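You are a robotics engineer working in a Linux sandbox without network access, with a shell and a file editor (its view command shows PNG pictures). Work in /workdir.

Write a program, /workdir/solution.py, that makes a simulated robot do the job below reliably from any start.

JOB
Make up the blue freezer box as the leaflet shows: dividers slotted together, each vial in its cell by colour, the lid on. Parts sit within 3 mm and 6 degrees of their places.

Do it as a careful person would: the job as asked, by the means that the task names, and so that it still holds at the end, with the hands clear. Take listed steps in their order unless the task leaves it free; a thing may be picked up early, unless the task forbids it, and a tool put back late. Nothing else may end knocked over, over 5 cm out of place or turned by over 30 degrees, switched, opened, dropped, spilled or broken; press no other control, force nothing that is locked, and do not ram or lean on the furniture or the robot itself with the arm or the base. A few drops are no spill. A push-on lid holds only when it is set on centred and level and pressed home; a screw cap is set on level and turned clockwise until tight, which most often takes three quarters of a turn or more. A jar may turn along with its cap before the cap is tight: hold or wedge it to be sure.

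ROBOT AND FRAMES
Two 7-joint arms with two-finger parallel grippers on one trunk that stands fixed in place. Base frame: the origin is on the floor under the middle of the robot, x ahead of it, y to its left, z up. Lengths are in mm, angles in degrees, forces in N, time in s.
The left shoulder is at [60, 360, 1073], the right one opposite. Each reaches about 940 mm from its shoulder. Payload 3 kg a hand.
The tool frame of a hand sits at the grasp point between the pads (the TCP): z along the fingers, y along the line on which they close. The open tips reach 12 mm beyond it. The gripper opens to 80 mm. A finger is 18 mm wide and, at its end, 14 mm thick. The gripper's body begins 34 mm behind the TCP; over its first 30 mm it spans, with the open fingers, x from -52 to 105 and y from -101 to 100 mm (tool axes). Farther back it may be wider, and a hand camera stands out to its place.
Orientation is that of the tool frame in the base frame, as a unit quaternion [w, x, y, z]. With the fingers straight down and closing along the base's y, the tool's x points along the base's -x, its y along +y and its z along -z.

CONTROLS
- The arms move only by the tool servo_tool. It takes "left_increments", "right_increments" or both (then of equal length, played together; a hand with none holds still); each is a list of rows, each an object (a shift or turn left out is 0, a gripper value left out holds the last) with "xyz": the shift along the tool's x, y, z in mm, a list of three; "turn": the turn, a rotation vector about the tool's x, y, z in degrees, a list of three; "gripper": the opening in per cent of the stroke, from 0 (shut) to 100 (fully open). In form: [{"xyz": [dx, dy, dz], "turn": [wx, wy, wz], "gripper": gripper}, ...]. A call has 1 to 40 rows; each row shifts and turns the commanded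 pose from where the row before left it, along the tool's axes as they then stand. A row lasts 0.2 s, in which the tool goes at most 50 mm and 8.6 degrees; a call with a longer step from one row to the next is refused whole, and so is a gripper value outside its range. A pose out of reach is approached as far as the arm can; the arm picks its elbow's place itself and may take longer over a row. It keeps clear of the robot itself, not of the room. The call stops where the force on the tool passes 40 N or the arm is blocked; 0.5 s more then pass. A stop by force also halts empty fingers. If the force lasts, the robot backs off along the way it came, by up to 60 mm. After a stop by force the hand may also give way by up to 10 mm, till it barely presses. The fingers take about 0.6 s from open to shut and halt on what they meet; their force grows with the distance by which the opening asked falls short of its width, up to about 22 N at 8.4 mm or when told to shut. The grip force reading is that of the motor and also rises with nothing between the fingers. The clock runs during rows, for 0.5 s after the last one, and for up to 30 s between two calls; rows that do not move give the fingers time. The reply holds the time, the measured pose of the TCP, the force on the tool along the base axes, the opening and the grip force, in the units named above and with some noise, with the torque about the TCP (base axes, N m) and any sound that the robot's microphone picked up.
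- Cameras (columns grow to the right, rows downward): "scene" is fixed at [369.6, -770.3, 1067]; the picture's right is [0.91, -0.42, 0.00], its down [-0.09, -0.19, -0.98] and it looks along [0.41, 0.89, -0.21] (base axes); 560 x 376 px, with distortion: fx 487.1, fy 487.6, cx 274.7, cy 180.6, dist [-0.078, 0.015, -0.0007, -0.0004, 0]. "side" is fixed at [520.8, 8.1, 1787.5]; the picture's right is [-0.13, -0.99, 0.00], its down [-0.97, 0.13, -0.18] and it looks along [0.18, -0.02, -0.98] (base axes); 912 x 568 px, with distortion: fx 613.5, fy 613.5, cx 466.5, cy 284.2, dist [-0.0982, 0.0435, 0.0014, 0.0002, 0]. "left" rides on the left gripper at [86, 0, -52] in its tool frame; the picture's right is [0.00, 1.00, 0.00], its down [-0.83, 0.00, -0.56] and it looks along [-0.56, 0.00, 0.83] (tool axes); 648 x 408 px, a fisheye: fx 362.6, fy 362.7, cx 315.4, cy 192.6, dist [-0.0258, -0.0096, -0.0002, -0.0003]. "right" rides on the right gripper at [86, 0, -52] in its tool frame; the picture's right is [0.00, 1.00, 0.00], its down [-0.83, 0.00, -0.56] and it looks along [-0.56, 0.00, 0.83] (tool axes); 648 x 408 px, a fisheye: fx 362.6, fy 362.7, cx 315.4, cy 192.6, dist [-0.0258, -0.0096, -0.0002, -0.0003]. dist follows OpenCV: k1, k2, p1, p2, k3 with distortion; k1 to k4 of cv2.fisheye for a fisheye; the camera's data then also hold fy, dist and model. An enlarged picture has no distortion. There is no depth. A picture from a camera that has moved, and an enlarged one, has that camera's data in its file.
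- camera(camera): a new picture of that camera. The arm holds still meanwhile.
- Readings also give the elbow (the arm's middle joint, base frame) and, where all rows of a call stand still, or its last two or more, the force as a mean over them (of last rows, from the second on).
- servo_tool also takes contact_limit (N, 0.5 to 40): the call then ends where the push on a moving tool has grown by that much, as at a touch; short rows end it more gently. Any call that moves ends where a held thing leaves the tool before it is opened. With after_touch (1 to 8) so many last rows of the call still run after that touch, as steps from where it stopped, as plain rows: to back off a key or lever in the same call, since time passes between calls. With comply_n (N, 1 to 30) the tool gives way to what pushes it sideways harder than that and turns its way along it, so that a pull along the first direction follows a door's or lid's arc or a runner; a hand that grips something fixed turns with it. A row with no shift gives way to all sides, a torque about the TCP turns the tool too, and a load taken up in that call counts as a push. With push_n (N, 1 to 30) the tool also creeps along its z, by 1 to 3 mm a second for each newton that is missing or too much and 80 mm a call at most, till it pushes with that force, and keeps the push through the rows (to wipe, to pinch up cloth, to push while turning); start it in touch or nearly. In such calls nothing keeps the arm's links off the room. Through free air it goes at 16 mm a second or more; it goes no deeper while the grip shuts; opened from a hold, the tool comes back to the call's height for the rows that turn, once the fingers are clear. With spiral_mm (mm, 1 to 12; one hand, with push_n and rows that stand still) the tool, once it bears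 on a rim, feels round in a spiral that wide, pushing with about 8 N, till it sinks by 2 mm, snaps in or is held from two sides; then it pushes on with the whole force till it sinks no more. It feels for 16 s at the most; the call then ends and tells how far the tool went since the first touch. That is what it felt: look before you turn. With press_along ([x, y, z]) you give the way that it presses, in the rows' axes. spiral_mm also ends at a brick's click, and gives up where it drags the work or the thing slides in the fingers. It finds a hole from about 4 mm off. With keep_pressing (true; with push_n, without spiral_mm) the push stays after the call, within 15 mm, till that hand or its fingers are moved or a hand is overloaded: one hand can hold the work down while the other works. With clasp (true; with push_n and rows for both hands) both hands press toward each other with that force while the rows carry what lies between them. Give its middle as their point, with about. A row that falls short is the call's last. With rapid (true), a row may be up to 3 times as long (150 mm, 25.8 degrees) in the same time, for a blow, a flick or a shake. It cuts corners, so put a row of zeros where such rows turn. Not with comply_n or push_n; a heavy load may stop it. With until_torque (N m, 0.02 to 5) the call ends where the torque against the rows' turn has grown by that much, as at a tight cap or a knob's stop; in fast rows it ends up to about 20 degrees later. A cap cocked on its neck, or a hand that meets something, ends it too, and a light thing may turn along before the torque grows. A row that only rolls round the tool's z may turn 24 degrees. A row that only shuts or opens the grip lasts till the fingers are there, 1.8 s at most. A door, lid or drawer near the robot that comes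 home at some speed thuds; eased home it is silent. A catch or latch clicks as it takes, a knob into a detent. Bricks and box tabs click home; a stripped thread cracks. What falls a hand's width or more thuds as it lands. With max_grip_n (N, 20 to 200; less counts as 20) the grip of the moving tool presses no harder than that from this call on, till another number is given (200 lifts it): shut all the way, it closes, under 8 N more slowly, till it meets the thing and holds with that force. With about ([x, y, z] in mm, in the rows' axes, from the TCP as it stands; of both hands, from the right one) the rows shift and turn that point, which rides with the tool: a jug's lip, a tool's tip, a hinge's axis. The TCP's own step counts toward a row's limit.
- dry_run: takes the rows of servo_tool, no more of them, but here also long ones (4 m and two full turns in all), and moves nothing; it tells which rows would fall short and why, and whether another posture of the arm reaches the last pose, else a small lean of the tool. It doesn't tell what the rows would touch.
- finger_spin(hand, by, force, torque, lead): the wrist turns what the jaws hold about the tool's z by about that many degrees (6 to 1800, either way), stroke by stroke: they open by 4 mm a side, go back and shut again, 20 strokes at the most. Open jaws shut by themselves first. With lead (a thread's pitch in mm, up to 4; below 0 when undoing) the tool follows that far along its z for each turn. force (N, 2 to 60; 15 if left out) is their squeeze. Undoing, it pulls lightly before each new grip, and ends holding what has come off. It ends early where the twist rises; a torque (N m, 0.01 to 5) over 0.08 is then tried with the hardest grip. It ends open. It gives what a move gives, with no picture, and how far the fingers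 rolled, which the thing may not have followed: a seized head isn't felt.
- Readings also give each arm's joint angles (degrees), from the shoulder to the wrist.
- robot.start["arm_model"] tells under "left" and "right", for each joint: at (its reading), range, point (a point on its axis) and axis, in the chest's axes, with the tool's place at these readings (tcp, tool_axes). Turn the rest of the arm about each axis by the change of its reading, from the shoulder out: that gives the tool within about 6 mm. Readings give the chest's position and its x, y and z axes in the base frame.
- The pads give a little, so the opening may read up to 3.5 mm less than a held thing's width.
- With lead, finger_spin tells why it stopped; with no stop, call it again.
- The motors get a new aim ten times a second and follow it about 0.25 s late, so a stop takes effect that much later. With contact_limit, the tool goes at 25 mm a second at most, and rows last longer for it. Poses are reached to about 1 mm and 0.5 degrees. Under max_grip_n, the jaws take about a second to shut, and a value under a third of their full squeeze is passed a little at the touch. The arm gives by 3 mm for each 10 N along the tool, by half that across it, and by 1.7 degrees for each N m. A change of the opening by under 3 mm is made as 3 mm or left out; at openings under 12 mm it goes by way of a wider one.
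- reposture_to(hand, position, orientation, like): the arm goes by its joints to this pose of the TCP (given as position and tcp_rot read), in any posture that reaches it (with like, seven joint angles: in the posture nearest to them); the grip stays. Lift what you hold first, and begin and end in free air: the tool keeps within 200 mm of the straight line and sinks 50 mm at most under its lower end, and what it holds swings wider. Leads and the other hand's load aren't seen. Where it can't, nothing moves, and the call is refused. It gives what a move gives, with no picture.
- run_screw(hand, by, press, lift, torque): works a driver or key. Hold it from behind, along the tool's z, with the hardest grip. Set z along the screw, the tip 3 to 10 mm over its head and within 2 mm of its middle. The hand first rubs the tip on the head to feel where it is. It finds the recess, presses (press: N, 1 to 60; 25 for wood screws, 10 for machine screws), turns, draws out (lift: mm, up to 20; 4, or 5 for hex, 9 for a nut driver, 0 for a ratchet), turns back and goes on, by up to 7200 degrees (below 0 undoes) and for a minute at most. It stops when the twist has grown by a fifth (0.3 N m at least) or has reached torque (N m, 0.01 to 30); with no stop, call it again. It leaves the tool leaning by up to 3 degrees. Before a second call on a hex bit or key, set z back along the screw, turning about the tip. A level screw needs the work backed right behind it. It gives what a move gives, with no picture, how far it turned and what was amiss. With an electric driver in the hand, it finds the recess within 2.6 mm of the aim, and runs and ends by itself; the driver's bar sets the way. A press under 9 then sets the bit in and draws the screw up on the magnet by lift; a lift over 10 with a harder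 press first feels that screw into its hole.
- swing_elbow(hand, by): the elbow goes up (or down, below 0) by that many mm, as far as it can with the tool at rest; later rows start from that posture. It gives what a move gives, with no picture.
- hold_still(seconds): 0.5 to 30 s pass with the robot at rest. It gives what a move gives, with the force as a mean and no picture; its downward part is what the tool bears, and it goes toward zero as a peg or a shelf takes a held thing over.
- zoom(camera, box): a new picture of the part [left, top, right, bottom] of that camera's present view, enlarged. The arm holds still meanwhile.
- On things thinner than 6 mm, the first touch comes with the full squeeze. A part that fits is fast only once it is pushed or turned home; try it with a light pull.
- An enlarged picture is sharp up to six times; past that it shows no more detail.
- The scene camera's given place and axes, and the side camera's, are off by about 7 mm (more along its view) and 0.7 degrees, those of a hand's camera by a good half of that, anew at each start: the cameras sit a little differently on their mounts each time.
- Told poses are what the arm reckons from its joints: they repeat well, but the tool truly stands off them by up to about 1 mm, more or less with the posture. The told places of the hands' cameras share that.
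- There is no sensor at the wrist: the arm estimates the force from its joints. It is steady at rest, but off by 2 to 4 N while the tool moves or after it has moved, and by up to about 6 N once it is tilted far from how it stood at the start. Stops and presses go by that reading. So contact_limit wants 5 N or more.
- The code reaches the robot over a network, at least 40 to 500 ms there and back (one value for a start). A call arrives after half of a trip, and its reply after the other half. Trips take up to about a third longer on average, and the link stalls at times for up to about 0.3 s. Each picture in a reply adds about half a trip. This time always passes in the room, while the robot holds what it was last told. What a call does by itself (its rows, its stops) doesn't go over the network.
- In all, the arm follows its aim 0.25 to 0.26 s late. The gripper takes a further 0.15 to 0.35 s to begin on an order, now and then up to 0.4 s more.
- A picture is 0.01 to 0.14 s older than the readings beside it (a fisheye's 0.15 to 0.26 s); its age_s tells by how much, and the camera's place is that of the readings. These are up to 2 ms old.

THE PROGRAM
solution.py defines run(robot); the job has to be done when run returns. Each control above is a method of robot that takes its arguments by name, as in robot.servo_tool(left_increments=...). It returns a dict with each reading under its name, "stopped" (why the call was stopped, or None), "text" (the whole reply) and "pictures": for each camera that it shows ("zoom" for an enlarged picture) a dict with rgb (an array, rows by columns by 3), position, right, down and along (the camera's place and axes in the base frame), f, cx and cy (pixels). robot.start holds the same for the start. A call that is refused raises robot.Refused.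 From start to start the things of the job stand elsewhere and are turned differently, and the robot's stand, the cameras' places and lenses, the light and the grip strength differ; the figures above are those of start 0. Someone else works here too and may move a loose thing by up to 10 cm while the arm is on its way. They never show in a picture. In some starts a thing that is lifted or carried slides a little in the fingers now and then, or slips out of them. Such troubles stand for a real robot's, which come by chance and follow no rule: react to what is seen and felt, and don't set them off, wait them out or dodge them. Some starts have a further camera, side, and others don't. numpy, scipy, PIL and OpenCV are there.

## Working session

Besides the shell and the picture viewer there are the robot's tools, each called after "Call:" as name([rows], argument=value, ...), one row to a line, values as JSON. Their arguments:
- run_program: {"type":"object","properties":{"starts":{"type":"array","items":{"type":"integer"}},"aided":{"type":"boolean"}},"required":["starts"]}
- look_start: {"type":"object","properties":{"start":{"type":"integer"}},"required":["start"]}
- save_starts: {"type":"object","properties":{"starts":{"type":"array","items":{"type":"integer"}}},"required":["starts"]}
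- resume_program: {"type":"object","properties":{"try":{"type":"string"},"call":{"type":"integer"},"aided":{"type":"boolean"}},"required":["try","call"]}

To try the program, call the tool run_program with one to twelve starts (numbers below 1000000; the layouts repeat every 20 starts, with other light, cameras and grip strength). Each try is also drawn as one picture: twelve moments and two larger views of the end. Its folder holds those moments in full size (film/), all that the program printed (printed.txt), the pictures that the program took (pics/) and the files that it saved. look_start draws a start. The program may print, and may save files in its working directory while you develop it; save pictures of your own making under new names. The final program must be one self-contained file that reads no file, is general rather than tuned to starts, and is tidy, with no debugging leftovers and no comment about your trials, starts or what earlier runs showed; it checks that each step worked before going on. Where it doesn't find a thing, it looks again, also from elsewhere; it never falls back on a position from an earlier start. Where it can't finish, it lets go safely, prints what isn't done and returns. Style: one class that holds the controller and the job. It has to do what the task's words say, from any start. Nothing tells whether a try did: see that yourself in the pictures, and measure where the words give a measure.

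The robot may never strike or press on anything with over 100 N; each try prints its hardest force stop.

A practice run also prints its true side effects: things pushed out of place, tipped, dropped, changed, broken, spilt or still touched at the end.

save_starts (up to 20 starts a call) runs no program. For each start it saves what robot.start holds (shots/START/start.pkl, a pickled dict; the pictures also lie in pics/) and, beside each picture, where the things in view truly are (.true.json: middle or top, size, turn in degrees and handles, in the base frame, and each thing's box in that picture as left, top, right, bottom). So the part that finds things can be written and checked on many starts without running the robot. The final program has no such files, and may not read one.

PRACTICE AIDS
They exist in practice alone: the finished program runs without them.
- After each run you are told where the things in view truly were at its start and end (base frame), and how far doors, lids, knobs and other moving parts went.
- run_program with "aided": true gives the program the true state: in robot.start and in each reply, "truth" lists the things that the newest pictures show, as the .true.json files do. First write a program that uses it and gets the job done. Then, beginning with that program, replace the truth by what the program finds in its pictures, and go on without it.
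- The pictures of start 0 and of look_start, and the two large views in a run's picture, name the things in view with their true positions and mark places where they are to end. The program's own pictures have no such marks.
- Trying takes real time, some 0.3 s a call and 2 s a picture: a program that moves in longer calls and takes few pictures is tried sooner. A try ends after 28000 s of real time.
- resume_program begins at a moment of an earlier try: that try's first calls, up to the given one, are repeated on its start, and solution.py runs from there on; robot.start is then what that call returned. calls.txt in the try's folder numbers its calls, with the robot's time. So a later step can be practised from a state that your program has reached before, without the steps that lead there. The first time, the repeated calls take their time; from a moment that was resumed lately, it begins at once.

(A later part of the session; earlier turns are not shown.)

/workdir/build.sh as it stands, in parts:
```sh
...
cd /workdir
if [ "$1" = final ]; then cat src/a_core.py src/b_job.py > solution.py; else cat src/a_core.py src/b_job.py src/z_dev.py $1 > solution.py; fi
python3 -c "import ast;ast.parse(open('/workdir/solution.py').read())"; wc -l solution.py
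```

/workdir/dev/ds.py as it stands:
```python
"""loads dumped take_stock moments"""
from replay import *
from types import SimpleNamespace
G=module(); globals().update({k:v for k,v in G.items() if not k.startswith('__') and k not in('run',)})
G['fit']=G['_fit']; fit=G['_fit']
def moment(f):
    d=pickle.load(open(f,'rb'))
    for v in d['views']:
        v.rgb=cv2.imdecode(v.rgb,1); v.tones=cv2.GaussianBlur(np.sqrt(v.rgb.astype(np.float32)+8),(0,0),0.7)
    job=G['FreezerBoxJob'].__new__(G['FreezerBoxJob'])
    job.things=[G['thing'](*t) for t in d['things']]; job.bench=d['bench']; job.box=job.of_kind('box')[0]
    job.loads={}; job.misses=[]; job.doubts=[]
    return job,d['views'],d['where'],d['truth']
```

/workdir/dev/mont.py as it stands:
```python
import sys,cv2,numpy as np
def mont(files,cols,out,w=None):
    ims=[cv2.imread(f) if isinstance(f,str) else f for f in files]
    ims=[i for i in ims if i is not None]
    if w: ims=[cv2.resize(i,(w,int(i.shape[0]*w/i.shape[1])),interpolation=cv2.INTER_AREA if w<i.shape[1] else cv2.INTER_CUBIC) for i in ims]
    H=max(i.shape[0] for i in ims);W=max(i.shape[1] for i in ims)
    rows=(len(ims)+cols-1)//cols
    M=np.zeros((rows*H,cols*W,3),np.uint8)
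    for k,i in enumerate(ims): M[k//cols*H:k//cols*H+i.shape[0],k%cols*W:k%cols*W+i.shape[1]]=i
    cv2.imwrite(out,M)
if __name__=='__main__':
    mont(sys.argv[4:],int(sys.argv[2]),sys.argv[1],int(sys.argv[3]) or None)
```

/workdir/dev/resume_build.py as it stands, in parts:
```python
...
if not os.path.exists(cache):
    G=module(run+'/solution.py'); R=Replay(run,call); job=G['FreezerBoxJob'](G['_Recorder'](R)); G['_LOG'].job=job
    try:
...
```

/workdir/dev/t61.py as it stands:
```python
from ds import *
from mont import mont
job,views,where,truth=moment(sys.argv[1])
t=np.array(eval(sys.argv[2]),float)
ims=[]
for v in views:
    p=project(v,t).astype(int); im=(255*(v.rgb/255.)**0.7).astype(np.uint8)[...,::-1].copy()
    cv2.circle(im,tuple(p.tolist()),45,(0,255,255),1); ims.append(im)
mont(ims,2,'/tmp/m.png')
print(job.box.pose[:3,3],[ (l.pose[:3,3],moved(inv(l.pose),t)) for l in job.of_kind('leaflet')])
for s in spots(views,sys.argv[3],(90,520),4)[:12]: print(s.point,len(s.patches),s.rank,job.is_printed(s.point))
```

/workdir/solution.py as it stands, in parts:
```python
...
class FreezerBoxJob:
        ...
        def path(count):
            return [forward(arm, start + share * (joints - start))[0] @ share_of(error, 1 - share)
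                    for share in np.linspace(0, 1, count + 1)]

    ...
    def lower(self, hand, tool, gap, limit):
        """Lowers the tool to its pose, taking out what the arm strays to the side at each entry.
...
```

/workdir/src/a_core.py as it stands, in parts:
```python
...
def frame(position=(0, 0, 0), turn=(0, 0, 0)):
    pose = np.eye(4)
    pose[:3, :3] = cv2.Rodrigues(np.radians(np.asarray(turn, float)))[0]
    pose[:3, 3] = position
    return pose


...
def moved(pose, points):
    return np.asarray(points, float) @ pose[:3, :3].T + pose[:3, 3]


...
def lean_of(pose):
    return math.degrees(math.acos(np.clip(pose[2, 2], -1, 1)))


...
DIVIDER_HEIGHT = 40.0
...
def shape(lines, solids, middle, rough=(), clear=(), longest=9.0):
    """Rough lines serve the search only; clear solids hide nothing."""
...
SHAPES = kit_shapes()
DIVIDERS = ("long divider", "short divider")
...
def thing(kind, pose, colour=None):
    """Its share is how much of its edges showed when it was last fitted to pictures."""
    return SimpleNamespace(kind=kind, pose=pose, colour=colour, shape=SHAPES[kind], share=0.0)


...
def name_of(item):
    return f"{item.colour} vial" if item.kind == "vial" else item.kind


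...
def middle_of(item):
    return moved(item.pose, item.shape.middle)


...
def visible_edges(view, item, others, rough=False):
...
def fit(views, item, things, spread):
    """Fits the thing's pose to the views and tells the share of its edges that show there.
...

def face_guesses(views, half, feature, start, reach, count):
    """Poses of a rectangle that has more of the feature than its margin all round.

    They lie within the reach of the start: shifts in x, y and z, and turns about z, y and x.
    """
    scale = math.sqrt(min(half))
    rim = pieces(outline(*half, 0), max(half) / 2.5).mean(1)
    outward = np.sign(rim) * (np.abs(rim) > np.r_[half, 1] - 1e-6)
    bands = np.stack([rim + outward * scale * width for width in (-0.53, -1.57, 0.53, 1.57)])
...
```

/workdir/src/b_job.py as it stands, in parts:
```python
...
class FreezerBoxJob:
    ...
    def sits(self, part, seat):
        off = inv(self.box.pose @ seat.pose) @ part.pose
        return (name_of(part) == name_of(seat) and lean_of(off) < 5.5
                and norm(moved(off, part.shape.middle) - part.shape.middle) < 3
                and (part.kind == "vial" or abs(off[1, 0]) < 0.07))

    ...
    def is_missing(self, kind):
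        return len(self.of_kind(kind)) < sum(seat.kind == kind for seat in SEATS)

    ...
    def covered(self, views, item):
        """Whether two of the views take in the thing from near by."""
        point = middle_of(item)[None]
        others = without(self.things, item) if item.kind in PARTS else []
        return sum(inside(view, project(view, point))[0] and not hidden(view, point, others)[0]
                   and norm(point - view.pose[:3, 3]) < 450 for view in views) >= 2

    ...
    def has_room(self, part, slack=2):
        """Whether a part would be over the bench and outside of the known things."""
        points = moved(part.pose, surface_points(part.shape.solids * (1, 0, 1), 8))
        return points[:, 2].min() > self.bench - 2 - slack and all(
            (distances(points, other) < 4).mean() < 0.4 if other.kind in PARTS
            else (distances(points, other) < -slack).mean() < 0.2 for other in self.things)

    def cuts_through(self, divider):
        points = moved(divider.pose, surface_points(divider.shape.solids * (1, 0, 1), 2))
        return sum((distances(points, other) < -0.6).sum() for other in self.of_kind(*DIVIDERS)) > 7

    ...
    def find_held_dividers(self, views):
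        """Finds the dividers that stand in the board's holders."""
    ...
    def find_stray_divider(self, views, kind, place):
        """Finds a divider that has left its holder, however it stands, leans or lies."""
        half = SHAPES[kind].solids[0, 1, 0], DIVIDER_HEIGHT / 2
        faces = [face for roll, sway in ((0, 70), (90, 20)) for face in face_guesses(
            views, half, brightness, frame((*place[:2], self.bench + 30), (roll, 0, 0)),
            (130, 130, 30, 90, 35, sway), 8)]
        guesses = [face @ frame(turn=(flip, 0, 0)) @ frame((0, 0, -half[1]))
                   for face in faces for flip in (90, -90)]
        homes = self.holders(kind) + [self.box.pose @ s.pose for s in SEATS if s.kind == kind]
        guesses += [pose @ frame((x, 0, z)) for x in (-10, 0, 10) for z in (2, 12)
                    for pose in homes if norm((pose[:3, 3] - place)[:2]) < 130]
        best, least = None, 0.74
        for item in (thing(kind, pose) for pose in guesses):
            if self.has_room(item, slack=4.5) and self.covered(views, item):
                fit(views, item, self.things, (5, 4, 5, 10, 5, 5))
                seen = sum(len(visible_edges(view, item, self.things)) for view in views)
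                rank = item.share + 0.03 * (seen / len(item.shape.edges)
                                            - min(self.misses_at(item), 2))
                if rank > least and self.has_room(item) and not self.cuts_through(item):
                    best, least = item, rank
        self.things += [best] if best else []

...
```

```bash
cd /workdir; sed -n '556,660p' runs/035_start377/log.txt | cut -c1-190
```

```text
   [508] t=826.0 servo right [749.3, -130.9, 930.8] w 54.3 F [2.7, -1.6, -0.2]  
   [509] t=827.7 servo right [749.4, -130.8, 930.9] w 79.9 F [2.3, -1.4, -0.3]  
   [510] t=831.5 repos right [747.2, -258.8, 971.1] w 79.9 F [1.0, -1.1, -0.7]  
   [513] t=836.3 repos right [679.6, -154.2, 996.1] w 79.9 F [0.6, -1.9, 0.6]  
   [516] t=840.6 repos right [737.4, -113.0, 1006.6] w 79.9 F [-0.5, -0.1, 0.0]  
   [519] t=844.5 repos right [645.1, -58.5, 971.3] w 79.9 F [1.1, 1.2, 1.4]  
   [521] fit find_box  box n=4 q=0.74 at [718.62 100.75 759.53] yaw -89.9 lean 0.1 d [-13.36   5.41   9.61] [-0.08 -0.02 -0.63]
   [521] fit find_box  box n=4 q=0.27 at [ 540.71 -160.59  849.74] yaw -88.9 lean 0.1 d [-5.85  0.09  4.73] [ 0.01 -0.07  0.83]
   [521] fit find_box  box n=4 q=0.32 at [ 435.23 -293.49  715.8 ] yaw -55.1 lean 0.1 d [ 5.24 -8.73 10.59] [ 0.07 -0.06  5.32]
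   [521] fit follow_box  box n=4 q=0.69 at [717.19 100.01 762.74] yaw -90.0 lean 0.0 d [ 0.86 -0.78 -0.02] [-0.   -0.   -0.36]
   [521] fit follow_box  box n=4 q=0.70 at [717.15 100.   762.74] yaw -90.0 lean 0.1 d [ 0.75 -1.48 -0.03] [-0.  -0.  -0.1]
   [521] fit take_stock  vial board n=4 q=0.71 at [ 697.02 -131.32  739.77] yaw -89.8 lean 0.0 d [ 0.46  0.06 -0.12] [0.   0.01 0.1 ]
   [521] fit fit_lid blue lid n=4 q=0.66 at [ 726.49 -112.15  748.55] yaw 88.1 lean 0.5 d [-0.1   0.05 -1.45] [-0.38  0.25 -0.34]
   [522] t=851.0 servo right [644.8, -57.9, 971.4] w 54.0 F [1.1, 0.5, 0.7]  
   [523] t=853.0 repos right [726.0, -111.8, 930.2] w 54.0 F [-0.5, -1.2, -0.4]  
   [524] t=854.6 servo right [725.8, -112.0, 860.6] w 54.0 F [1.9, -1.2, 0.2]  
   [526] fit pick blue lid n=1 q=0.67 at [ 727.6  -112.22  748.93] yaw -91.6 lean 0.5 d [0.2  0.95 0.37] [0.16 0.16 0.32]
   [527] t=857.8 servo right [727.0, -111.7, 836.4] w 54.0 F [1.6, -1.0, 1.9]  
   [528] t=860.3 servo right [726.4, -111.8, 816.7] w 54.0 F [1.6, -0.1, 2.4] {'contact_limit': 10} 
   [529] t=862.4 servo right [726.1, -111.7, 816.9] w 43.7 F [1.3, 0.1, 2.5]  
   [530] t=864.4 servo right [726.1, -112.0, 846.3] w 43.7 F [0.7, 0.5, -0.2]  
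   [531] t=866.0 servo right [726.4, -111.8, 921.1] w 43.7 F [0.1, -0.4, -0.7]  
   [532] t=869.1 servo right [716.6, 100.1, 920.6] w 43.7 F [2.2, -1.9, -0.5]  
   [533] t=870.1 servo right [716.6, 100.7, 912.1] w 43.7 F [0.6, -1.6, 0.6]  
   [536] fit follow_box  box n=2 q=0.60 at [717.64 100.86 762.82] yaw -89.7 lean 0.0 d [-0.86  0.5   0.08] [-0.   0.   0.3]
   [536] fit look_at_box  box n=1 q=0.75 at [718.09 100.64 762.61] yaw -89.6 lean 0.0 d [ 0.22  0.46 -0.21] [-0.01 -0.01  0.08]
   [536] fit look_at_box  box n=1 q=0.57 at [717.46  99.31 762.82] yaw -89.7 lean 0.0 d [ 1.54 -0.19  0.  ] [-0. -0. -0.]
   [536] fit measure_load blue lid n=2 q=0.55 at [714.24 102.52 846.75] yaw -89.6 lean 0.8 d [-1.93 -1.76  2.19] [-0.83  0.31  0.18]
   [537] t=874.2 servo right [719.0, 99.1, 909.7] w 43.7 F [-1.7, -2.6, 0.9]  
   [540] fit follow_box  box n=2 q=0.56 at [717.47 100.93 762.91] yaw -89.7 lean 0.0 d [-0.07 -0.17  0.09] [-0.    0.   -0.05]
   [540] fit look_at_box  box n=1 q=0.75 at [718.03 100.75 762.72] yaw -89.7 lean 0.0 d [ 0.19  0.57 -0.19] [-0.01 -0.    0.06]
   [540] fit look_at_box  box n=1 q=0.57 at [717.18  99.39 763.15] yaw -89.7 lean 0.0 d [ 1.54 -0.3   0.24] [-0.   -0.    0.02]
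   [540] fit measure_load blue lid n=2 q=0.54 at [717.22 100.49 844.37] yaw -89.5 lean 0.2 d [ 0.39 -0.2   0.05] [-0.   -0.01  0.22]
   [541] t=879.8 servo right [718.9, 99.4, 867.1] w 43.7 F [-1.1, -1.3, 1.7] {'contact_limit': 12} 
   [544] fit follow_box  box n=2 q=0.57 at [717.69 101.   762.97] yaw -89.5 lean 0.0 d [-0.07  0.22  0.06] [-0.  -0.   0.2]
   [544] fit look_at_box  box n=1 q=0.76 at [718.03 100.97 762.91] yaw -89.6 lean 0.0 d [ 0.04  0.34 -0.06] [-0.    0.01 -0.05]
   [544] fit look_at_box  box n=1 q=0.53 at [717.52 100.92 762.85] yaw -89.6 lean 0.0 d [ 0.08 -0.17 -0.12] [-0.    0.   -0.01]
   [544] fit measure_load blue lid n=2 q=0.54 at [717.1  101.42 802.16] yaw -90.0 lean 0.7 d [-1.25  0.02  0.08] [-0.13 -0.5  -0.45]
   [545] t=883.9 servo right [718.9, 98.6, 864.3] w 43.7 F [0.4, -1.1, 0.4] {'contact_limit': 10} 
   [546] t=885.1 servo right [719.1, 98.9, 862.0] w 43.7 F [0.6, 0.0, -0.1] {'contact_limit': 10} 
   [547] t=886.3 servo right [719.8, 97.6, 859.1] w 43.7 F [0.3, -0.5, -1.0] {'contact_limit': 10} 
   [548] t=888.2 servo right [720.4, 98.5, 857.6] w 43.7 F [1.2, -1.2, 1.2] {'contact_limit': 10} stopped in row 5 (right hand): the force on the tool changed by as much as was asked; the co
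   [550] t=890.9 servo right [719.2, 99.2, 857.2] w 43.7 F [1.8, 0.3, 2.9]  
   [551] t=892.2 servo right [719.1, 98.7, 854.5] w 43.7 F [1.6, 3.3, -1.0]  
   [552] t=893.7 servo right [719.0, 98.8, 847.5] w 43.7 F [0.4, 1.4, 1.1] {'contact_limit': 10} 
   [553] t=894.9 servo right [719.5, 98.4, 845.2] w 43.7 F [-0.5, 1.7, 1.8] {'contact_limit': 10} 
   [554] t=898.1 servo right [719.2, 98.9, 844.4] w 43.7 F [-7.7, -4.0, 25.0] {'push_n': 25} 
   [555] t=901.0 servo right [719.3, 98.7, 844.6] w 54.7 F [-1.2, -1.0, 0.9]  
   [556] t=903.1 servo right [719.5, 97.5, 895.0] w 54.7 F [-0.1, -1.7, -1.1]  
   [557] t=904.3 servo right [720.0, 98.8, 910.2] w 54.7 F [0.5, -3.3, -0.2]  
   [560] fit follow_box  box n=2 q=0.57 at [717.78 101.01 763.05] yaw -89.7 lean 0.0 d [-0.01  0.09  0.08] [-0.  -0.  -0.2]
   [560] fit look_at_box  box n=1 q=0.73 at [718.18 100.78 762.81] yaw -89.7 lean 0.0 d [ 0.23  0.4  -0.24] [-0.01 -0.    0.02]
   [560] fit look_at_box  box n=1 q=0.52 at [717.82 100.86 762.62] yaw -89.8 lean 0.0 d [ 0.15  0.03 -0.42] [ 0.    0.   -0.03]
   [560] fit set_in blue lid n=2 q=0.58 at [719.8   98.45 778.  ] yaw -89.8 lean 0.2 d [ 2.6   1.84 -1.05] [ 0.17  0.02 -0.03]
   [561] t=908.5 servo right [719.9, 98.4, 929.4] w 54.7 F [1.0, -0.4, -1.5]  
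   [562] t=910.2 servo right [720.1, 98.6, 930.2] w 79.7 F [0.7, -0.5, -0.8]  
   [563] t=913.5 repos right [558.5, -88.7, 986.3] w 79.7 F [2.0, -1.9, 0.6]  
   [564] t=915.4 servo left [594.2, 247.4, 957.2] w 21.6 F [-1.0, 1.2, 0.4]  
   [565] t=917.8 repos left [719.7, 98.9, 928.9] w 21.6 F [-2.1, 1.9, 0.4]  
   [566] t=919.3 servo left [720.0, 98.2, 887.5] w 21.6 F [-3.2, 1.3, 1.5]  
   [568] fit pick blue lid n=1 q=0.63 at [719.28  98.77 778.15] yaw -90.2 lean 0.5 d [-0.82 -0.67  0.15] [ 0.14 -0.47 -0.47]
   [569] t=922.5 servo left [719.3, 99.5, 862.3] w 21.6 F [-1.4, 0.0, 1.1]  
   [570] t=925.1 servo left [719.5, 99.0, 842.8] w 21.6 F [-2.5, 1.5, 2.3] {'contact_limit': 10} 
   [571] t=926.7 servo left [719.3, 99.0, 842.9] w 11.8 F [-3.8, 1.4, 1.4]  
   [572] t=928.5 servo left [719.2, 99.2, 872.5] w 11.8 F [-2.4, 0.9, 0.7]  
   [573] t=930.0 servo left [719.1, 99.5, 919.1] w 11.8 F [-1.1, 1.2, -0.6]  
   [574] t=931.0 servo left [718.0, 100.6, 919.7] w 11.8 F [-2.2, 0.9, -1.0]  
   [575] t=932.1 servo left [718.3, 100.6, 909.9] w 11.8 F [-2.1, 0.7, -0.7]  
   [578] fit follow_box  box n=2 q=0.69 at [718.59  99.52 762.63] yaw -89.8 lean 0.0 d [ 1.51  0.8  -0.42] [-0.    0.01 -0.1 ]
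   [578] fit look_at_box  box n=1 q=0.72 at [718.5   99.69 762.49] yaw -89.8 lean 0.0 d [-0.18 -0.09 -0.14] [ 0.   -0.01  0.01]
   [578] fit look_at_box  box n=1 q=0.83 at [718.97  99.47 762.27] yaw -89.9 lean 0.0 d [ 0.04  0.39 -0.36] [-0.01 -0.   -0.02]
   [578] fit measure_load blue lid n=2 q=0.48 at [717.45 101.36 846.36] yaw -89.5 lean 0.5 d [-0.86 -0.12  1.07] [-0.52  0.15  0.21]
   [579] t=937.7 servo left [719.1, 98.3, 865.7] w 11.8 F [-2.0, 0.1, 1.9] {'contact_limit': 12} 
   [582] fit follow_box  box n=2 q=0.63 at [718.56 101.03 762.76] yaw -89.8 lean 0.0 d [-1.52 -0.02  0.12] [-0.    0.    0.02]
   [582] fit look_at_box  box n=1 q=0.58 at [718.45 101.07 762.83] yaw -89.9 lean 0.0 d [-0.04 -0.12  0.07] [ 0.    0.   -0.03]
   [582] fit look_at_box  box n=1 q=0.80 at [719.37  99.85 761.98] yaw -89.8 lean 0.0 d [ 1.19  0.8  -0.78] [-0.    0.01 -0.02]
   [582] fit measure_load blue lid n=2 q=0.55 at [718.73  99.67 801.75] yaw -90.0 lean 0.8 d [ 0.38  0.19 -0.31] [-0.07  0.68 -0.09]
   [583] t=941.8 servo left [719.5, 100.5, 862.9] w 11.8 F [-1.8, 0.9, -0.2] {'contact_limit': 10} 
   [584] t=943.0 servo left [719.1, 100.7, 860.4] w 11.8 F [-2.6, 2.3, 1.2] {'contact_limit': 10} 
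   [585] t=944.3 servo left [718.2, 100.4, 858.3] w 11.8 F [-2.1, 2.0, 0.3] {'contact_limit': 10} 
   [586] t=946.1 servo left [718.4, 100.9, 846.8] w 11.8 F [-2.4, 0.6, 1.6] {'contact_limit': 10} 
   [587] t=947.3 servo left [718.8, 100.7, 843.4] w 11.8 F [-2.1, 0.9, 1.7] {'contact_limit': 10} 
   [588] t=950.6 servo left [719.5, 100.2, 842.6] w 11.8 F [-11.6, 4.6, 24.0] {'push_n': 25} 
   [589] t=953.4 servo left [719.3, 100.4, 842.7] w 22.7 F [-2.3, 1.1, 1.8]  
   [590] t=955.7 servo left [718.7, 100.5, 895.7] w 22.7 F [-1.6, 0.2, 0.4]  
   [591] t=956.9 servo left [719.5, 100.4, 908.0] w 22.7 F [-2.4, 1.6, -0.4]  
   [594] fit follow_box  box n=2 q=0.69 at [718.45  99.01 762.77] yaw -89.9 lean 0.0 d [ 2.03 -0.11  0.02] [-0.    0.   -0.05]
   [594] fit look_at_box  box n=1 q=0.66 at [718.35  98.98 762.49] yaw -89.9 lean 0.0 d [ 0.03 -0.1  -0.28] [-0.01 -0.01 -0.02]
   [594] fit look_at_box  box n=1 q=0.76 at [718.79  99.25 762.5 ] yaw -89.9 lean 0.0 d [-0.24  0.34 -0.27] [ 0.    0.   -0.02]
   [594] fit set_in blue lid n=2 q=0.56 at [719.69  99.63 779.07] yaw -90.2 lean 0.7 d [-1.23  0.8   0.29] [ 0.43 -0.59 -0.33]
   [595] t=961.1 servo left [719.8, 100.5, 928.9] w 22.7 F [-2.1, 1.0, 0.2]  
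   [596] t=964.0 repos left [430.1, 413.5, 1068.8] w 22.7 F [-1.9, 1.2, 0.2]  
   [597] t=966.9 repos right [430.0, -414.1, 1070.2] w 79.7 F [0.8, -1.4, -0.2]  
The freezer box is made up.
real 1485 cpu 76 sim 966.9
```

```bash
cd /workdir; python3 - <<'E'
import glob,re,os,collections,numpy as np
C=collections.Counter(); n=0
for d in sorted(glob.glob('runs/0[2-3]*')):
    if d<'runs/024' or not os.path.exists(d+'/solution.py'): continue
    s=open(d+'/solution.py').read()
    inj='inject' in s.lower() or 'INJECT' in s or 'MOVED' in s
    f=d+'/log.txt' if os.path.exists(d+'/log.txt') else d+'/printed.txt'
    if not os.path.exists(f): continue
    L=open(f).read()
    if 'INJECT' in L or 'MOVED' in L or inj: continue
    n+=1
    T=re.findall(r'^(?:Trying again|Giving up): (.*)\.',L,re.M)
    for t in T: C[t]+=1
    if T: print(d[5:],[t.replace('the ','').replace(' from fingers','') for t in T][:5], 'OK' if 'made up' in L else 'FAIL')
print(n,C)
E
python3 - <<'E'
import glob,re,numpy as np
for d in sorted(glob.glob('/workdir/runs/035*')):
    P=[[float(x) for x in m.split()] for m in re.findall(r'fit follow_box  box n=2 q=\S+ at \[([^\]]*)\]',open(d+'/log.txt').read())]
    P=np.array(P); D=np.abs(np.diff(P,axis=0))
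    print(d[-12:],len(P),'jumps>1.2',(D[:,:2].max(1)>1.2).sum(),'range',np.ptp(P,axis=0).round(1),'stops',len(re.findall('force on the tool changed',open(d+'/log.txt').read())))
E
```

```text
024_start24 ['short divider slipped'] OK
024_start3 ['long divider slipped', 'lid slipped'] OK
024_start53 ['short divider slipped'] OK
026_start203 ['lid is not where it was'] OK
026_start208 ['lid is not where it was'] OK
026_start210 ['lid sticks above its seat', 'box is not where it was'] OK
026_start211 ['short divider slipped'] OK
027_start123 ['no way to bring a lid to its seat'] FAIL
035_start363 ['long divider slipped', 'lid is not where it was'] OK
035_start377 ['lid is not where it was'] OK
48 Counter({'the lid is not where it was': 4, 'the short divider slipped from the fingers': 3, 'the long divider slipped from the fingers': 2, 'the lid slipped from the fingers': 1, 'the lid sticks above its seat': 1, 'the box is not where it was': 1, 'no way to bring a lid to its seat': 1})
035_start362 44 jumps>1.2 2 range [1.8 1.8 0.8] stops 2
035_start363 46 jumps>1.2 1 range [1.9 1.6 1.5] stops 5
035_start365 46 jumps>1.2 3 range [2.3 2.8 2.7] stops 1
035_start366 45 jumps>1.2 9 range [2.3 3.5 2.1] stops 0
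035_start367 42 jumps>1.2 1 range [2.4 2.8 1.6] stops 1
035_start370 46 jumps>1.2 3 range [1.9 1.9 1.2] stops 2
035_start371 45 jumps>1.2 2 range [1.7 1.5 1.6] stops 4
035_start373 45 jumps>1.2 2 range [1.9 2.8 1.9] stops 6
035_start376 46 jumps>1.2 6 range [1.7 2.8 0.8] stops 0
035_start377 48 jumps>1.2 6 range [2.3 2.6 1.1] stops 2
035_start378 45 jumps>1.2 9 range [2.3 2.7 1.1] stops 0
035_start379 44 jumps>1.2 2 range [1.7 3.1 1.4] stops 1
```

```bash
cd /workdir; grep -v "fit \|servo\|repos" runs/034_start357/log.txt | cut -c1-200 | head -40; ls runs/034_start357/*.pkl; cat dev/inject.py; cat dev/t53.py
```

```text
INJECT long divider
Trying again: the long divider slipped from the fingers.
   [102] UNKNOWN long divider at (735.0, 230.0, 767.0) tilt 14 off 130
   [152] UNKNOWN long divider at (735.0, 230.0, 767.0) tilt 14 off 131
   [164] UNKNOWN long divider at (735.0, 230.0, 767.0) tilt 14 off 133
   [176] UNKNOWN long divider at (735.0, 230.0, 767.0) tilt 14 off 130
   [201] UNKNOWN long divider at (735.0, 230.0, 767.0) tilt 14 off 132
   [237] UNKNOWN long divider at (735.0, 230.0, 767.0) tilt 14 off 131
   [262] UNKNOWN long divider at (735.0, 230.0, 767.0) tilt 14 off 133
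Giving up: no long divider is to be seen.
Not in place: long divider, short divider, short divider, short divider, short divider, red vial, purple vial, green vial, yellow vial, yellow vial, purple vial, red vial, lid.
real 854 cpu 126 sim 535.9
runs/034_start357/end.pkl
runs/034_start357/record.pkl
runs/034_start357/stock102.pkl
runs/034_start357/stock152.pkl
runs/034_start357/stock164.pkl
runs/034_start357/stock176.pkl
runs/034_start357/stock189.pkl
runs/034_start357/stock201.pkl
runs/034_start357/stock213.pkl
runs/034_start357/stock225.pkl
runs/034_start357/stock237.pkl
runs/034_start357/stock250.pkl
runs/034_start357/stock262.pkl
runs/034_start357/stock274.pkl
runs/034_start357/stock286.pkl


_INJECT = {"kinds": ("long divider", "short divider", "vial", "lid"), "chance": {"long divider": 0.35, "short divider": 0.5, "vial": 0.15, "lid": 0.4}}


def _main(job):
    inner = job.robot
    seed = int(job.robot.start["pictures"]["scene"]["rgb"].sum()) % 100000
    rng = np.random.default_rng(seed)
    state = SimpleNamespace(load=None, left=None, done=set())

    class Slipping:
        start, Refused = inner.start, inner.Refused

        def __getattr__(self, name):
            def call(**arguments):
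                if name == "servo_tool" and len(job.loads) == 1 and "contact_limit" not in arguments and "push_n" not in arguments:
                    (hand, load), = job.loads.items()
                    rows = arguments.get(hand + "_increments")
                    if state.load is not load:
                        state.load, state.left = load, None
                        key = id(job.open_seats()[0])
                        if key not in state.done and rng.random() < _INJECT["chance"][load.part.kind]:
                            state.left = int(rng.integers(7, 22))
                        state.done.add(key)
                    if rows and "xyz" in rows[0] and state.left is not None:
                        if state.left < len(rows):
                            k, state.left = state.left, None
                            rows = [dict(r) for r in rows[:k + 3]]
                            rows[k]["gripper"] = min(100, (load.width + 6) / 0.8)
                            inner.servo_tool(**{hand + "_increments": rows})
                            reply = dict(inner.servo_tool(**{hand + "_increments": [{"gripper": 0}, {}]}))
                            reply["stopped"] = "injected slip"
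                            print("INJECT", load.part.kind)
                            return reply
                        state.left -= len(rows)
                return getattr(inner, name)(**arguments)
            return call

    job.robot = Slipping()
    job.run()
"""stray dividers on all recorded later stock-takings"""
from ds import *
import glob,time
F=[f for f in sorted(glob.glob('/workdir/runs/0[12]*/stock*.pkl')) if int(f.split('/')[3][:3])>=17 and int(f.split('stock')[1][:-4])>80]
for f in F[int(sys.argv[1])::2]:
    job,views,place,truth=moment(f)
    kinds=[k for k in DIVIDERS if job.is_missing(k)]
    if not kinds: continue
    before=list(job.things); t0=time.time(); job.take_stock(views,place)
    T=[t for t in truth if t['name'] in DIVIDERS]
    new=[p for p in without(job.of_kind(*DIVIDERS),*before)]
    def off(p): return min([norm(moved(p.pose,(0,0,20))-t['centre']) for t in T if t['name']==p.kind]+[999])
    unk=[t for t in T if min([norm(moved(p.pose,(0,0,20))-t['centre']) for p in job.of_kind(t['name'])]+[999])>4 and t['centre'][2]<815]
    def cross(p):
        P=moved(p.pose,surface_points(p.shape.solids*(1,0,1),2))
        return sum(int((distances(P,o)<0).sum()) for o in without(job.of_kind(*DIVIDERS),p)), int(sum((distances(P,o)<-1).sum() for o in job.of_kind('box','divider board')))
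    print(f[14:-4],' | '.join(f'{p.kind[:2]} q {p.share:.2f} off {off(p):.0f} lean {lean_of(p.pose):.0f} box {norm((p.pose-job.box.pose)[:2,3]):.0f} cross {cross(p)}' for p in new),
          'MISSED '+str([(t['name'][:2],round(norm(np.array(t['centre'][:2])-place[:2])),t['centre'][2],t['tilt']) for t in unk]) if unk else '',flush=True)
```

```bash
cd /workdir/dev; python3 t61.py /workdir/runs/034_start357/stock152.pkl "(735,230,767)" red | head -3
```

```text
[717.09 100.96 762.74] [(array([932.6 ,  98.09, 879.43]), array([-107.08, -203.36,  127.55]))]
[641.24 -26.46 795.87] 4 3.7479952348913077 False
[641.24 -26.46 795.87] 4 3.7479952348913077 False
```

View /tmp/m.png

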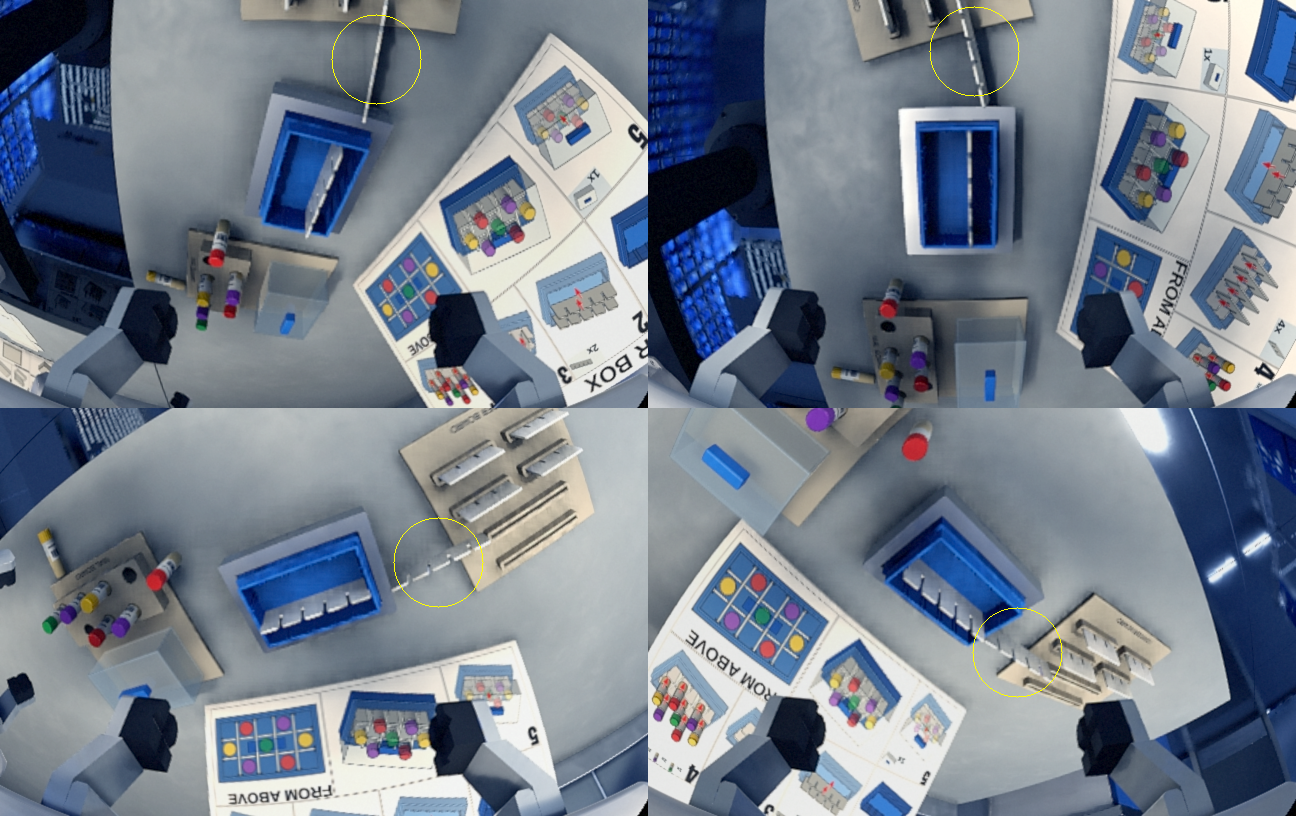

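```bash
cd /workdir/dev; cat > t70.py <<'E'
from ds import *
import time
def glint(rgb):
    lines = cv2.morphologyEx(rgb.min(-1), cv2.MORPH_TOPHAT, np.ones((7, 7)))
    return cv2.dilate(lines, np.ones((9, 9))) / 25
for n in (102,152,164,176,201,237):
    job,views,place,truth=moment(f'/workdir/runs/034_start357/stock{n}.pkl')
    t0=time.time(); kind='long divider'
    half = SHAPES[kind].solids[0, 1, 0]
    E=face_guesses(views,(half,6),glint,frame((*place[:2], job.bench+50)),(130,130,25,90,20,0),12)
    out=[]
    for i,e in enumerate(E):
        for pose in (e@frame((0,0,-40)), e@frame(turn=(180,0,0))):
            it=thing(kind,pose); d0=norm(moved(pose,(0,0,20))-(735,230,767))
            if job.has_room(it,slack=4.5) and job.covered(views,it):
                fit(views,it,job.things,(5,4,5,10,5,5))
                out.append((i,round(d0),round(norm(moved(it.pose,(0,0,20))-(735,230,767))),round(it.share,2),job.has_room(it)))
    it=thing(kind,frame((735,230,767),(0,0,-77))@frame(turn=(0,14,0))@frame((0,0,-20))); fit(views,it,job.things,(5,4,5,10,5,5))
    print(n,np.round(place),round(time.time()-t0),out,'TRUE',round(it.share,2),round(lean_of(it.pose)),job.has_room(it))
E
python3 t70.py
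```

```text
102 [736. 181. 765.] 6 [(0, 7, 1, np.float64(0.82), True), (0, 7, 1, np.float64(0.74), True), (1, 6, 1, np.float64(0.83), True), (1, 6, 2, np.float64(0.71), True), (2, 10, 1, np.float64(0.82), True), (2, 10, 7, np.float64(0.65), True), (3, 13, 3, np.float64(0.76), True), (3, 13, 3, np.float64(0.69), True), (4, 10, 2, np.float64(0.73), True), (4, 10, 9, np.float64(0.54), np.False_), (5, 8, 1, np.float64(0.82), True), (5, 8, 1, np.float64(0.75), True), (7, 9, 1, np.float64(0.83), True), (7, 9, 1, np.float64(0.75), True), (8, 16, 21, np.float64(0.69), True), (8, 16, 14, np.float64(0.6), True), (9, 9, 2, np.float64(0.69), True), (9, 9, 8, np.float64(0.61), True), (11, 14, 22, np.float64(0.75), np.False_), (11, 14, 14, np.float64(0.62), np.False_)] TRUE 0.82 15 True
152 [717. 101. 793.] 2 [(11, 8, 2, np.float64(0.83), True), (11, 8, 4, np.float64(0.77), True)] TRUE 0.83 15 True
164 [686. 341. 750.] 5 [(0, 7, 5, np.float64(0.66), True), (0, 7, 4, np.float64(0.61), True), (1, 7, 2, np.float64(0.73), True), (1, 7, 6, np.float64(0.57), True), (2, 10, 4, np.float64(0.67), True), (2, 10, 4, np.float64(0.61), True), (3, 11, 2, np.float64(0.73), True), (3, 11, 9, np.float64(0.59), True), (4, 5, 4, np.float64(0.68), np.False_), (4, 5, 5, np.float64(0.59), np.False_), (5, 11, 5, np.float64(0.68), True), (5, 11, 9, np.float64(0.55), np.False_), (7, 17, 21, np.float64(0.65), True), (7, 17, 17, np.float64(0.53), True), (9, 10, 3, np.float64(0.64), True), (9, 10, 5, np.float64(0.57), True)] TRUE 0.72 14 True
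176 [587. 101. 765.] 6 [(0, 135, 131, np.float64(0.79), False), (0, 135, 130, np.float64(0.62), False), (1, 20, 8, np.float64(0.67), True), (1, 20, 16, np.float64(0.5), True), (2, 137, 132, np.float64(0.64), False), (2, 137, 130, np.float64(0.51), True), (3, 136, 133, np.float64(0.64), False), (3, 136, 133, np.float64(0.53), False), (4, 21, 16, np.float64(0.56), True), (4, 21, 20, np.float64(0.44), True), (5, 26, 23, np.float64(0.45), True), (5, 26, 24, np.float64(0.46), True), (6, 142, 132, np.float64(0.68), False), (6, 142, 139, np.float64(0.48), False), (7, 95, 87, np.float64(0.52), False), (7, 95, 90, np.float64(0.48), False), (9, 105, 109, np.float64(0.54), False), (9, 105, 105, np.float64(0.41), True), (10, 98, 91, np.float64(0.48), True), (10, 98, 91, np.float64(0.47), True), (11, 61, 57, np.float64(0.41), True), (11, 61, 57, np.float64(0.4), True)] TRUE 0.81 15 True
201 [587. 321. 765.] 1 [] TRUE 0.75 14 True
237 [777. 101. 765.] 2 [(11, 7, 2, np.float64(0.81), True), (11, 7, 2, np.float64(0.73), True)] TRUE 0.82 15 True
```

```bash
cd /workdir; cp -r src /tmp/src_035; python3 - <<'E'
def edit(p,pairs):
    s=open(p).read()
    for a,b in pairs:
        assert s.count(a)==1,a
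        s=s.replace(a,b)
    open(p,'w').write(s)
edit('src/a_core.py',[("""def face_guesses(""",'''def glint(rgb):
    """Thin bright lines, widened to bands."""
    lines = cv2.morphologyEx(rgb.min(-1), cv2.MORPH_TOPHAT, np.ones((7, 7)))
    return cv2.dilate(lines, np.ones((9, 9))) / 25


def face_guesses(''')])
edit('src/b_job.py',[("""                   for face in faces for flip in (90, -90)]
""","""                   for face in faces for flip in (90, -90)]
        edges = face_guesses(views, (half[0], 6), glint, frame((*place[:2], self.bench + 50)),
                             (130, 130, 25, 90, 20, 0), 12)
        guesses += [edge @ hanging for edge in edges
                    for hanging in (frame((0, 0, -DIVIDER_HEIGHT)), frame(turn=(180, 0, 0)))]
"""),
("""        return (name_of(part) == name_of(seat) and lean_of(off) < 5.5
                and norm(moved(off, part.shape.middle) - part.shape.middle) < 3
""","""        allowed = (5, 5, 3) if part.kind == "lid" else 3
        return (name_of(part) == name_of(seat) and lean_of(off) < 5.5
                and norm((moved(off, part.shape.middle) - part.shape.middle) / allowed) < 1
""")])
E
cat > dev/t71.py <<'E'
"""stray dividers on recorded later stock-takings: with and without the bright-edge guesses"""
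from ds import *
import glob,time
F=[f for f in sorted(glob.glob('/workdir/runs/0[23]*/stock*.pkl')) if int(f.split('/')[3][:3])>=25 and int(f.split('stock')[1][:-4])>80]
fg=G['face_guesses']; n=0
for f in F[int(sys.argv[1])::2]:
    job,views,place,truth=moment(f)
    kinds=[k for k in DIVIDERS if job.is_missing(k)]
    if not kinds: continue
    job.find_held_dividers(views); n+=1
    T=[t for t in truth if t['name'] in DIVIDERS]
    def off(p): return min([norm(moved(p.pose,(0,0,20))-t['centre']) for t in T if t['name']==p.kind]+[999])
    for kind in filter(job.is_missing,DIVIDERS):
        half=SHAPES[kind].solids[0,1,0]
        E=fg(views,(half,6),glint,frame((*place[:2], job.bench+50)),(130,130,25,90,20,0),12)
        best=None;least=.74
        for item in (thing(kind,e@h) for e in E for h in (frame((0,0,-40)),frame(turn=(180,0,0)))):
            if job.has_room(item,slack=4.5) and job.covered(views,item):
                fit(views,item,job.things,(5,4,5,10,5,5))
                seen = sum(len(visible_edges(view, item, job.things)) for view in views)
                rank = item.share + 0.03 * (seen / len(item.shape.edges))
                if rank > least and job.has_room(item) and not job.cuts_through(item): best,least=item,rank
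        if best: print(f[14:-4],kind,f'rank {least:.2f} q {best.share:.2f} off {off(best):.0f} lean {lean_of(best.pose):.0f}',np.round(middle_of(best)),'PHANTOM' if off(best)>6 else '',flush=True)
print('done',n)
E
cd dev; (timeout 560 python3 t71.py 0 > /tmp/t71_0.txt 2>&1 & timeout 560 python3 t71.py 1 > /tmp/t71_1.txt 2>&1; wait); cat /tmp/t71_?.txt | cut -c1-130
```

```text
032_start313/stock102 long divider rank 0.92 q 0.84 off 1 lean 36 [691. 103. 796.] 
034_start346/stock848 short divider rank 0.87 q 0.79 off 2 lean 4 [661. 175. 780.] 
034_start349/stock101 long divider rank 0.93 q 0.86 off 1 lean 166 [738.  92. 763.] 
034_start357/stock152 long divider rank 0.90 q 0.83 off 2 lean 15 [732. 229. 777.] 
034_start357/stock176 long divider rank 0.75 q 0.67 off 8 lean 14 [729. 227. 783.] PHANTOM
done 74
025_start118/stock131 long divider rank 0.90 q 0.82 off 0 lean 12 [880. 191. 781.] 
032_start314/stock162 long divider rank 0.86 q 0.77 off 1 lean 20 [720.  12. 808.] 
033_start320/stock96 long divider rank 0.87 q 0.80 off 2 lean 1 [762. 241. 781.] 
033_start321/stock247 short divider rank 0.82 q 0.74 off 2 lean 2 [529. 324. 781.] 
033_start330/stock123 long divider rank 0.85 q 0.77 off 1 lean 3 [861. 407. 780.] 
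034_start341/stock163 short divider rank 0.89 q 0.82 off 1 lean 1 [559. 201. 781.] 
034_start346/stock637 short divider rank 0.89 q 0.81 off 1 lean 1 [660. 175. 780.] 
034_start346/stock811 short divider rank 0.85 q 0.77 off 2 lean 1 [660. 175. 781.] 
034_start346/stock875 short divider rank 0.87 q 0.79 off 1 lean 0 [659. 173. 780.] 
034_start346/stock901 short divider rank 0.85 q 0.77 off 1 lean 1 [659. 173. 780.] 
034_start357/stock102 long divider rank 0.91 q 0.83 off 1 lean 14 [732. 228. 777.] 
034_start357/stock164 long divider rank 0.80 q 0.73 off 2 lean 14 [732. 227. 778.] 
034_start357/stock237 long divider rank 0.88 q 0.81 off 2 lean 14 [732. 230. 777.] 
034_start357/stock262 long divider rank 0.81 q 0.73 off 2 lean 13 [732. 228. 778.] 
done 72
```

```bash
cd /workdir; grep -H "UNKNOWN box lid" runs/*/log.txt | sed 's/\[[0-9]*\]//; s/off.*//' | sort | uniq -c | cut -c1-150; grep -c "INJECT lid" runs/*/log.txt | grep -v ":0" | wc -l; grep -l "INJECT lid" runs/*/log.txt | while read f; do echo $f $(grep -c "made up" $f); done | tr '\n' ' ' | sed 's#runs/##g; s#/log.txt##g'; grep -v "fit \|servo\|repos" runs/034_start341/log.txt | cut -c1-200 | tail -22; ls runs/034_start341/stock*
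```

```text
      1 runs/025_start100/log.txt:    UNKNOWN box lid at (791.0, -132.0, 792.0) tilt 9 
      7 runs/025_start106/log.txt:    UNKNOWN box lid at (674.0, -104.0, 804.0) tilt 36 
      1 runs/027_start123/log.txt:    UNKNOWN box lid at (850.0, -280.0, 783.0) tilt 0 
      7 runs/032_start318/log.txt:    UNKNOWN box lid at (764.0, -66.0, 774.0) tilt 155 
      2 runs/034_start341/log.txt:    UNKNOWN box lid at (743.0, -171.0, 773.0) tilt 180 
      3 runs/034_start344/log.txt:    UNKNOWN box lid at (692.0, -26.0, 796.0) tilt 13 
13
025_start100 1 025_start102 1 025_start106 0 032_start300 1 032_start307 1 032_start313 1 032_start315 1 032_start318 0 034_start341 0 034_start344 1 034_start349 1 034_start351 1 034_start356 1 INJECT short divider
Trying again: the short divider slipped from the fingers.
INJECT short divider
Trying again: the short divider slipped from the fingers.
INJECT vial
Trying again: the red vial slipped from the fingers.
INJECT lid
Trying again: the lid slipped from the fingers.
   [654] UNKNOWN box lid at (743.0, -171.0, 773.0) tilt 180 off 999
   [728] UNKNOWN red vial at (597.0, 27.0, 793.0) tilt 0 off 4
   [741] UNKNOWN box lid at (743.0, -171.0, 773.0) tilt 180 off 999
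Giving up: no lid is to be seen.
Not in place: lid.
real 2116 cpu 255 sim 1172.2
runs/034_start341/stock163.pkl
runs/034_start341/stock226.pkl
runs/034_start341/stock364.pkl
runs/034_start341/stock628.pkl
runs/034_start341/stock640.pkl
runs/034_start341/stock654.pkl
runs/034_start341/stock667.pkl
runs/034_start341/stock680.pkl
runs/034_start341/stock692.pkl
runs/034_start341/stock704.pkl
runs/034_start341/stock716.pkl
runs/034_start341/stock728.pkl
runs/034_start341/stock741.pkl
runs/034_start341/stock753.pkl
runs/034_start341/stock765.pkl
runs/034_start341/stock777.pkl
```

```bash
cd /workdir/dev; python3 t61.py /workdir/runs/034_start341/stock654.pkl "(743,-171,773)" blue | head -1; cp /tmp/m.png /tmp/m1.png; grep "UNKNOWN box lid" ../runs/032_start318/log.txt | cut -c1-30 | tr '\n' ' '; N=$(grep "UNKNOWN box lid" ../runs/032_start318/log.txt | head -1 | sed 's/.*\[\([0-9]*\)\].*/\1/'); python3 t61.py /workdir/runs/032_start318/stock$N.pkl "(764,-66,774)" blue | head -1
```

```text
[616.97  50.8  762.54] [(array([861.49,  36.  , 877.53]), array([ 190.38, -163.69,   69.09]))]
   [869] UNKNOWN box lid at (7    [882] UNKNOWN box lid at (7    [895] UNKNOWN box lid at (7    [908] UNKNOWN box lid at (7    [921] UNKNOWN box lid at (7    [969] UNKNOWN box lid at (7    [982] UNKNOWN box lid at (7 [817.64  51.24 762.99] [(array([1056.95,   42.86,  881.78]), array([ 149.11, -230.45,  184.24]))]
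```

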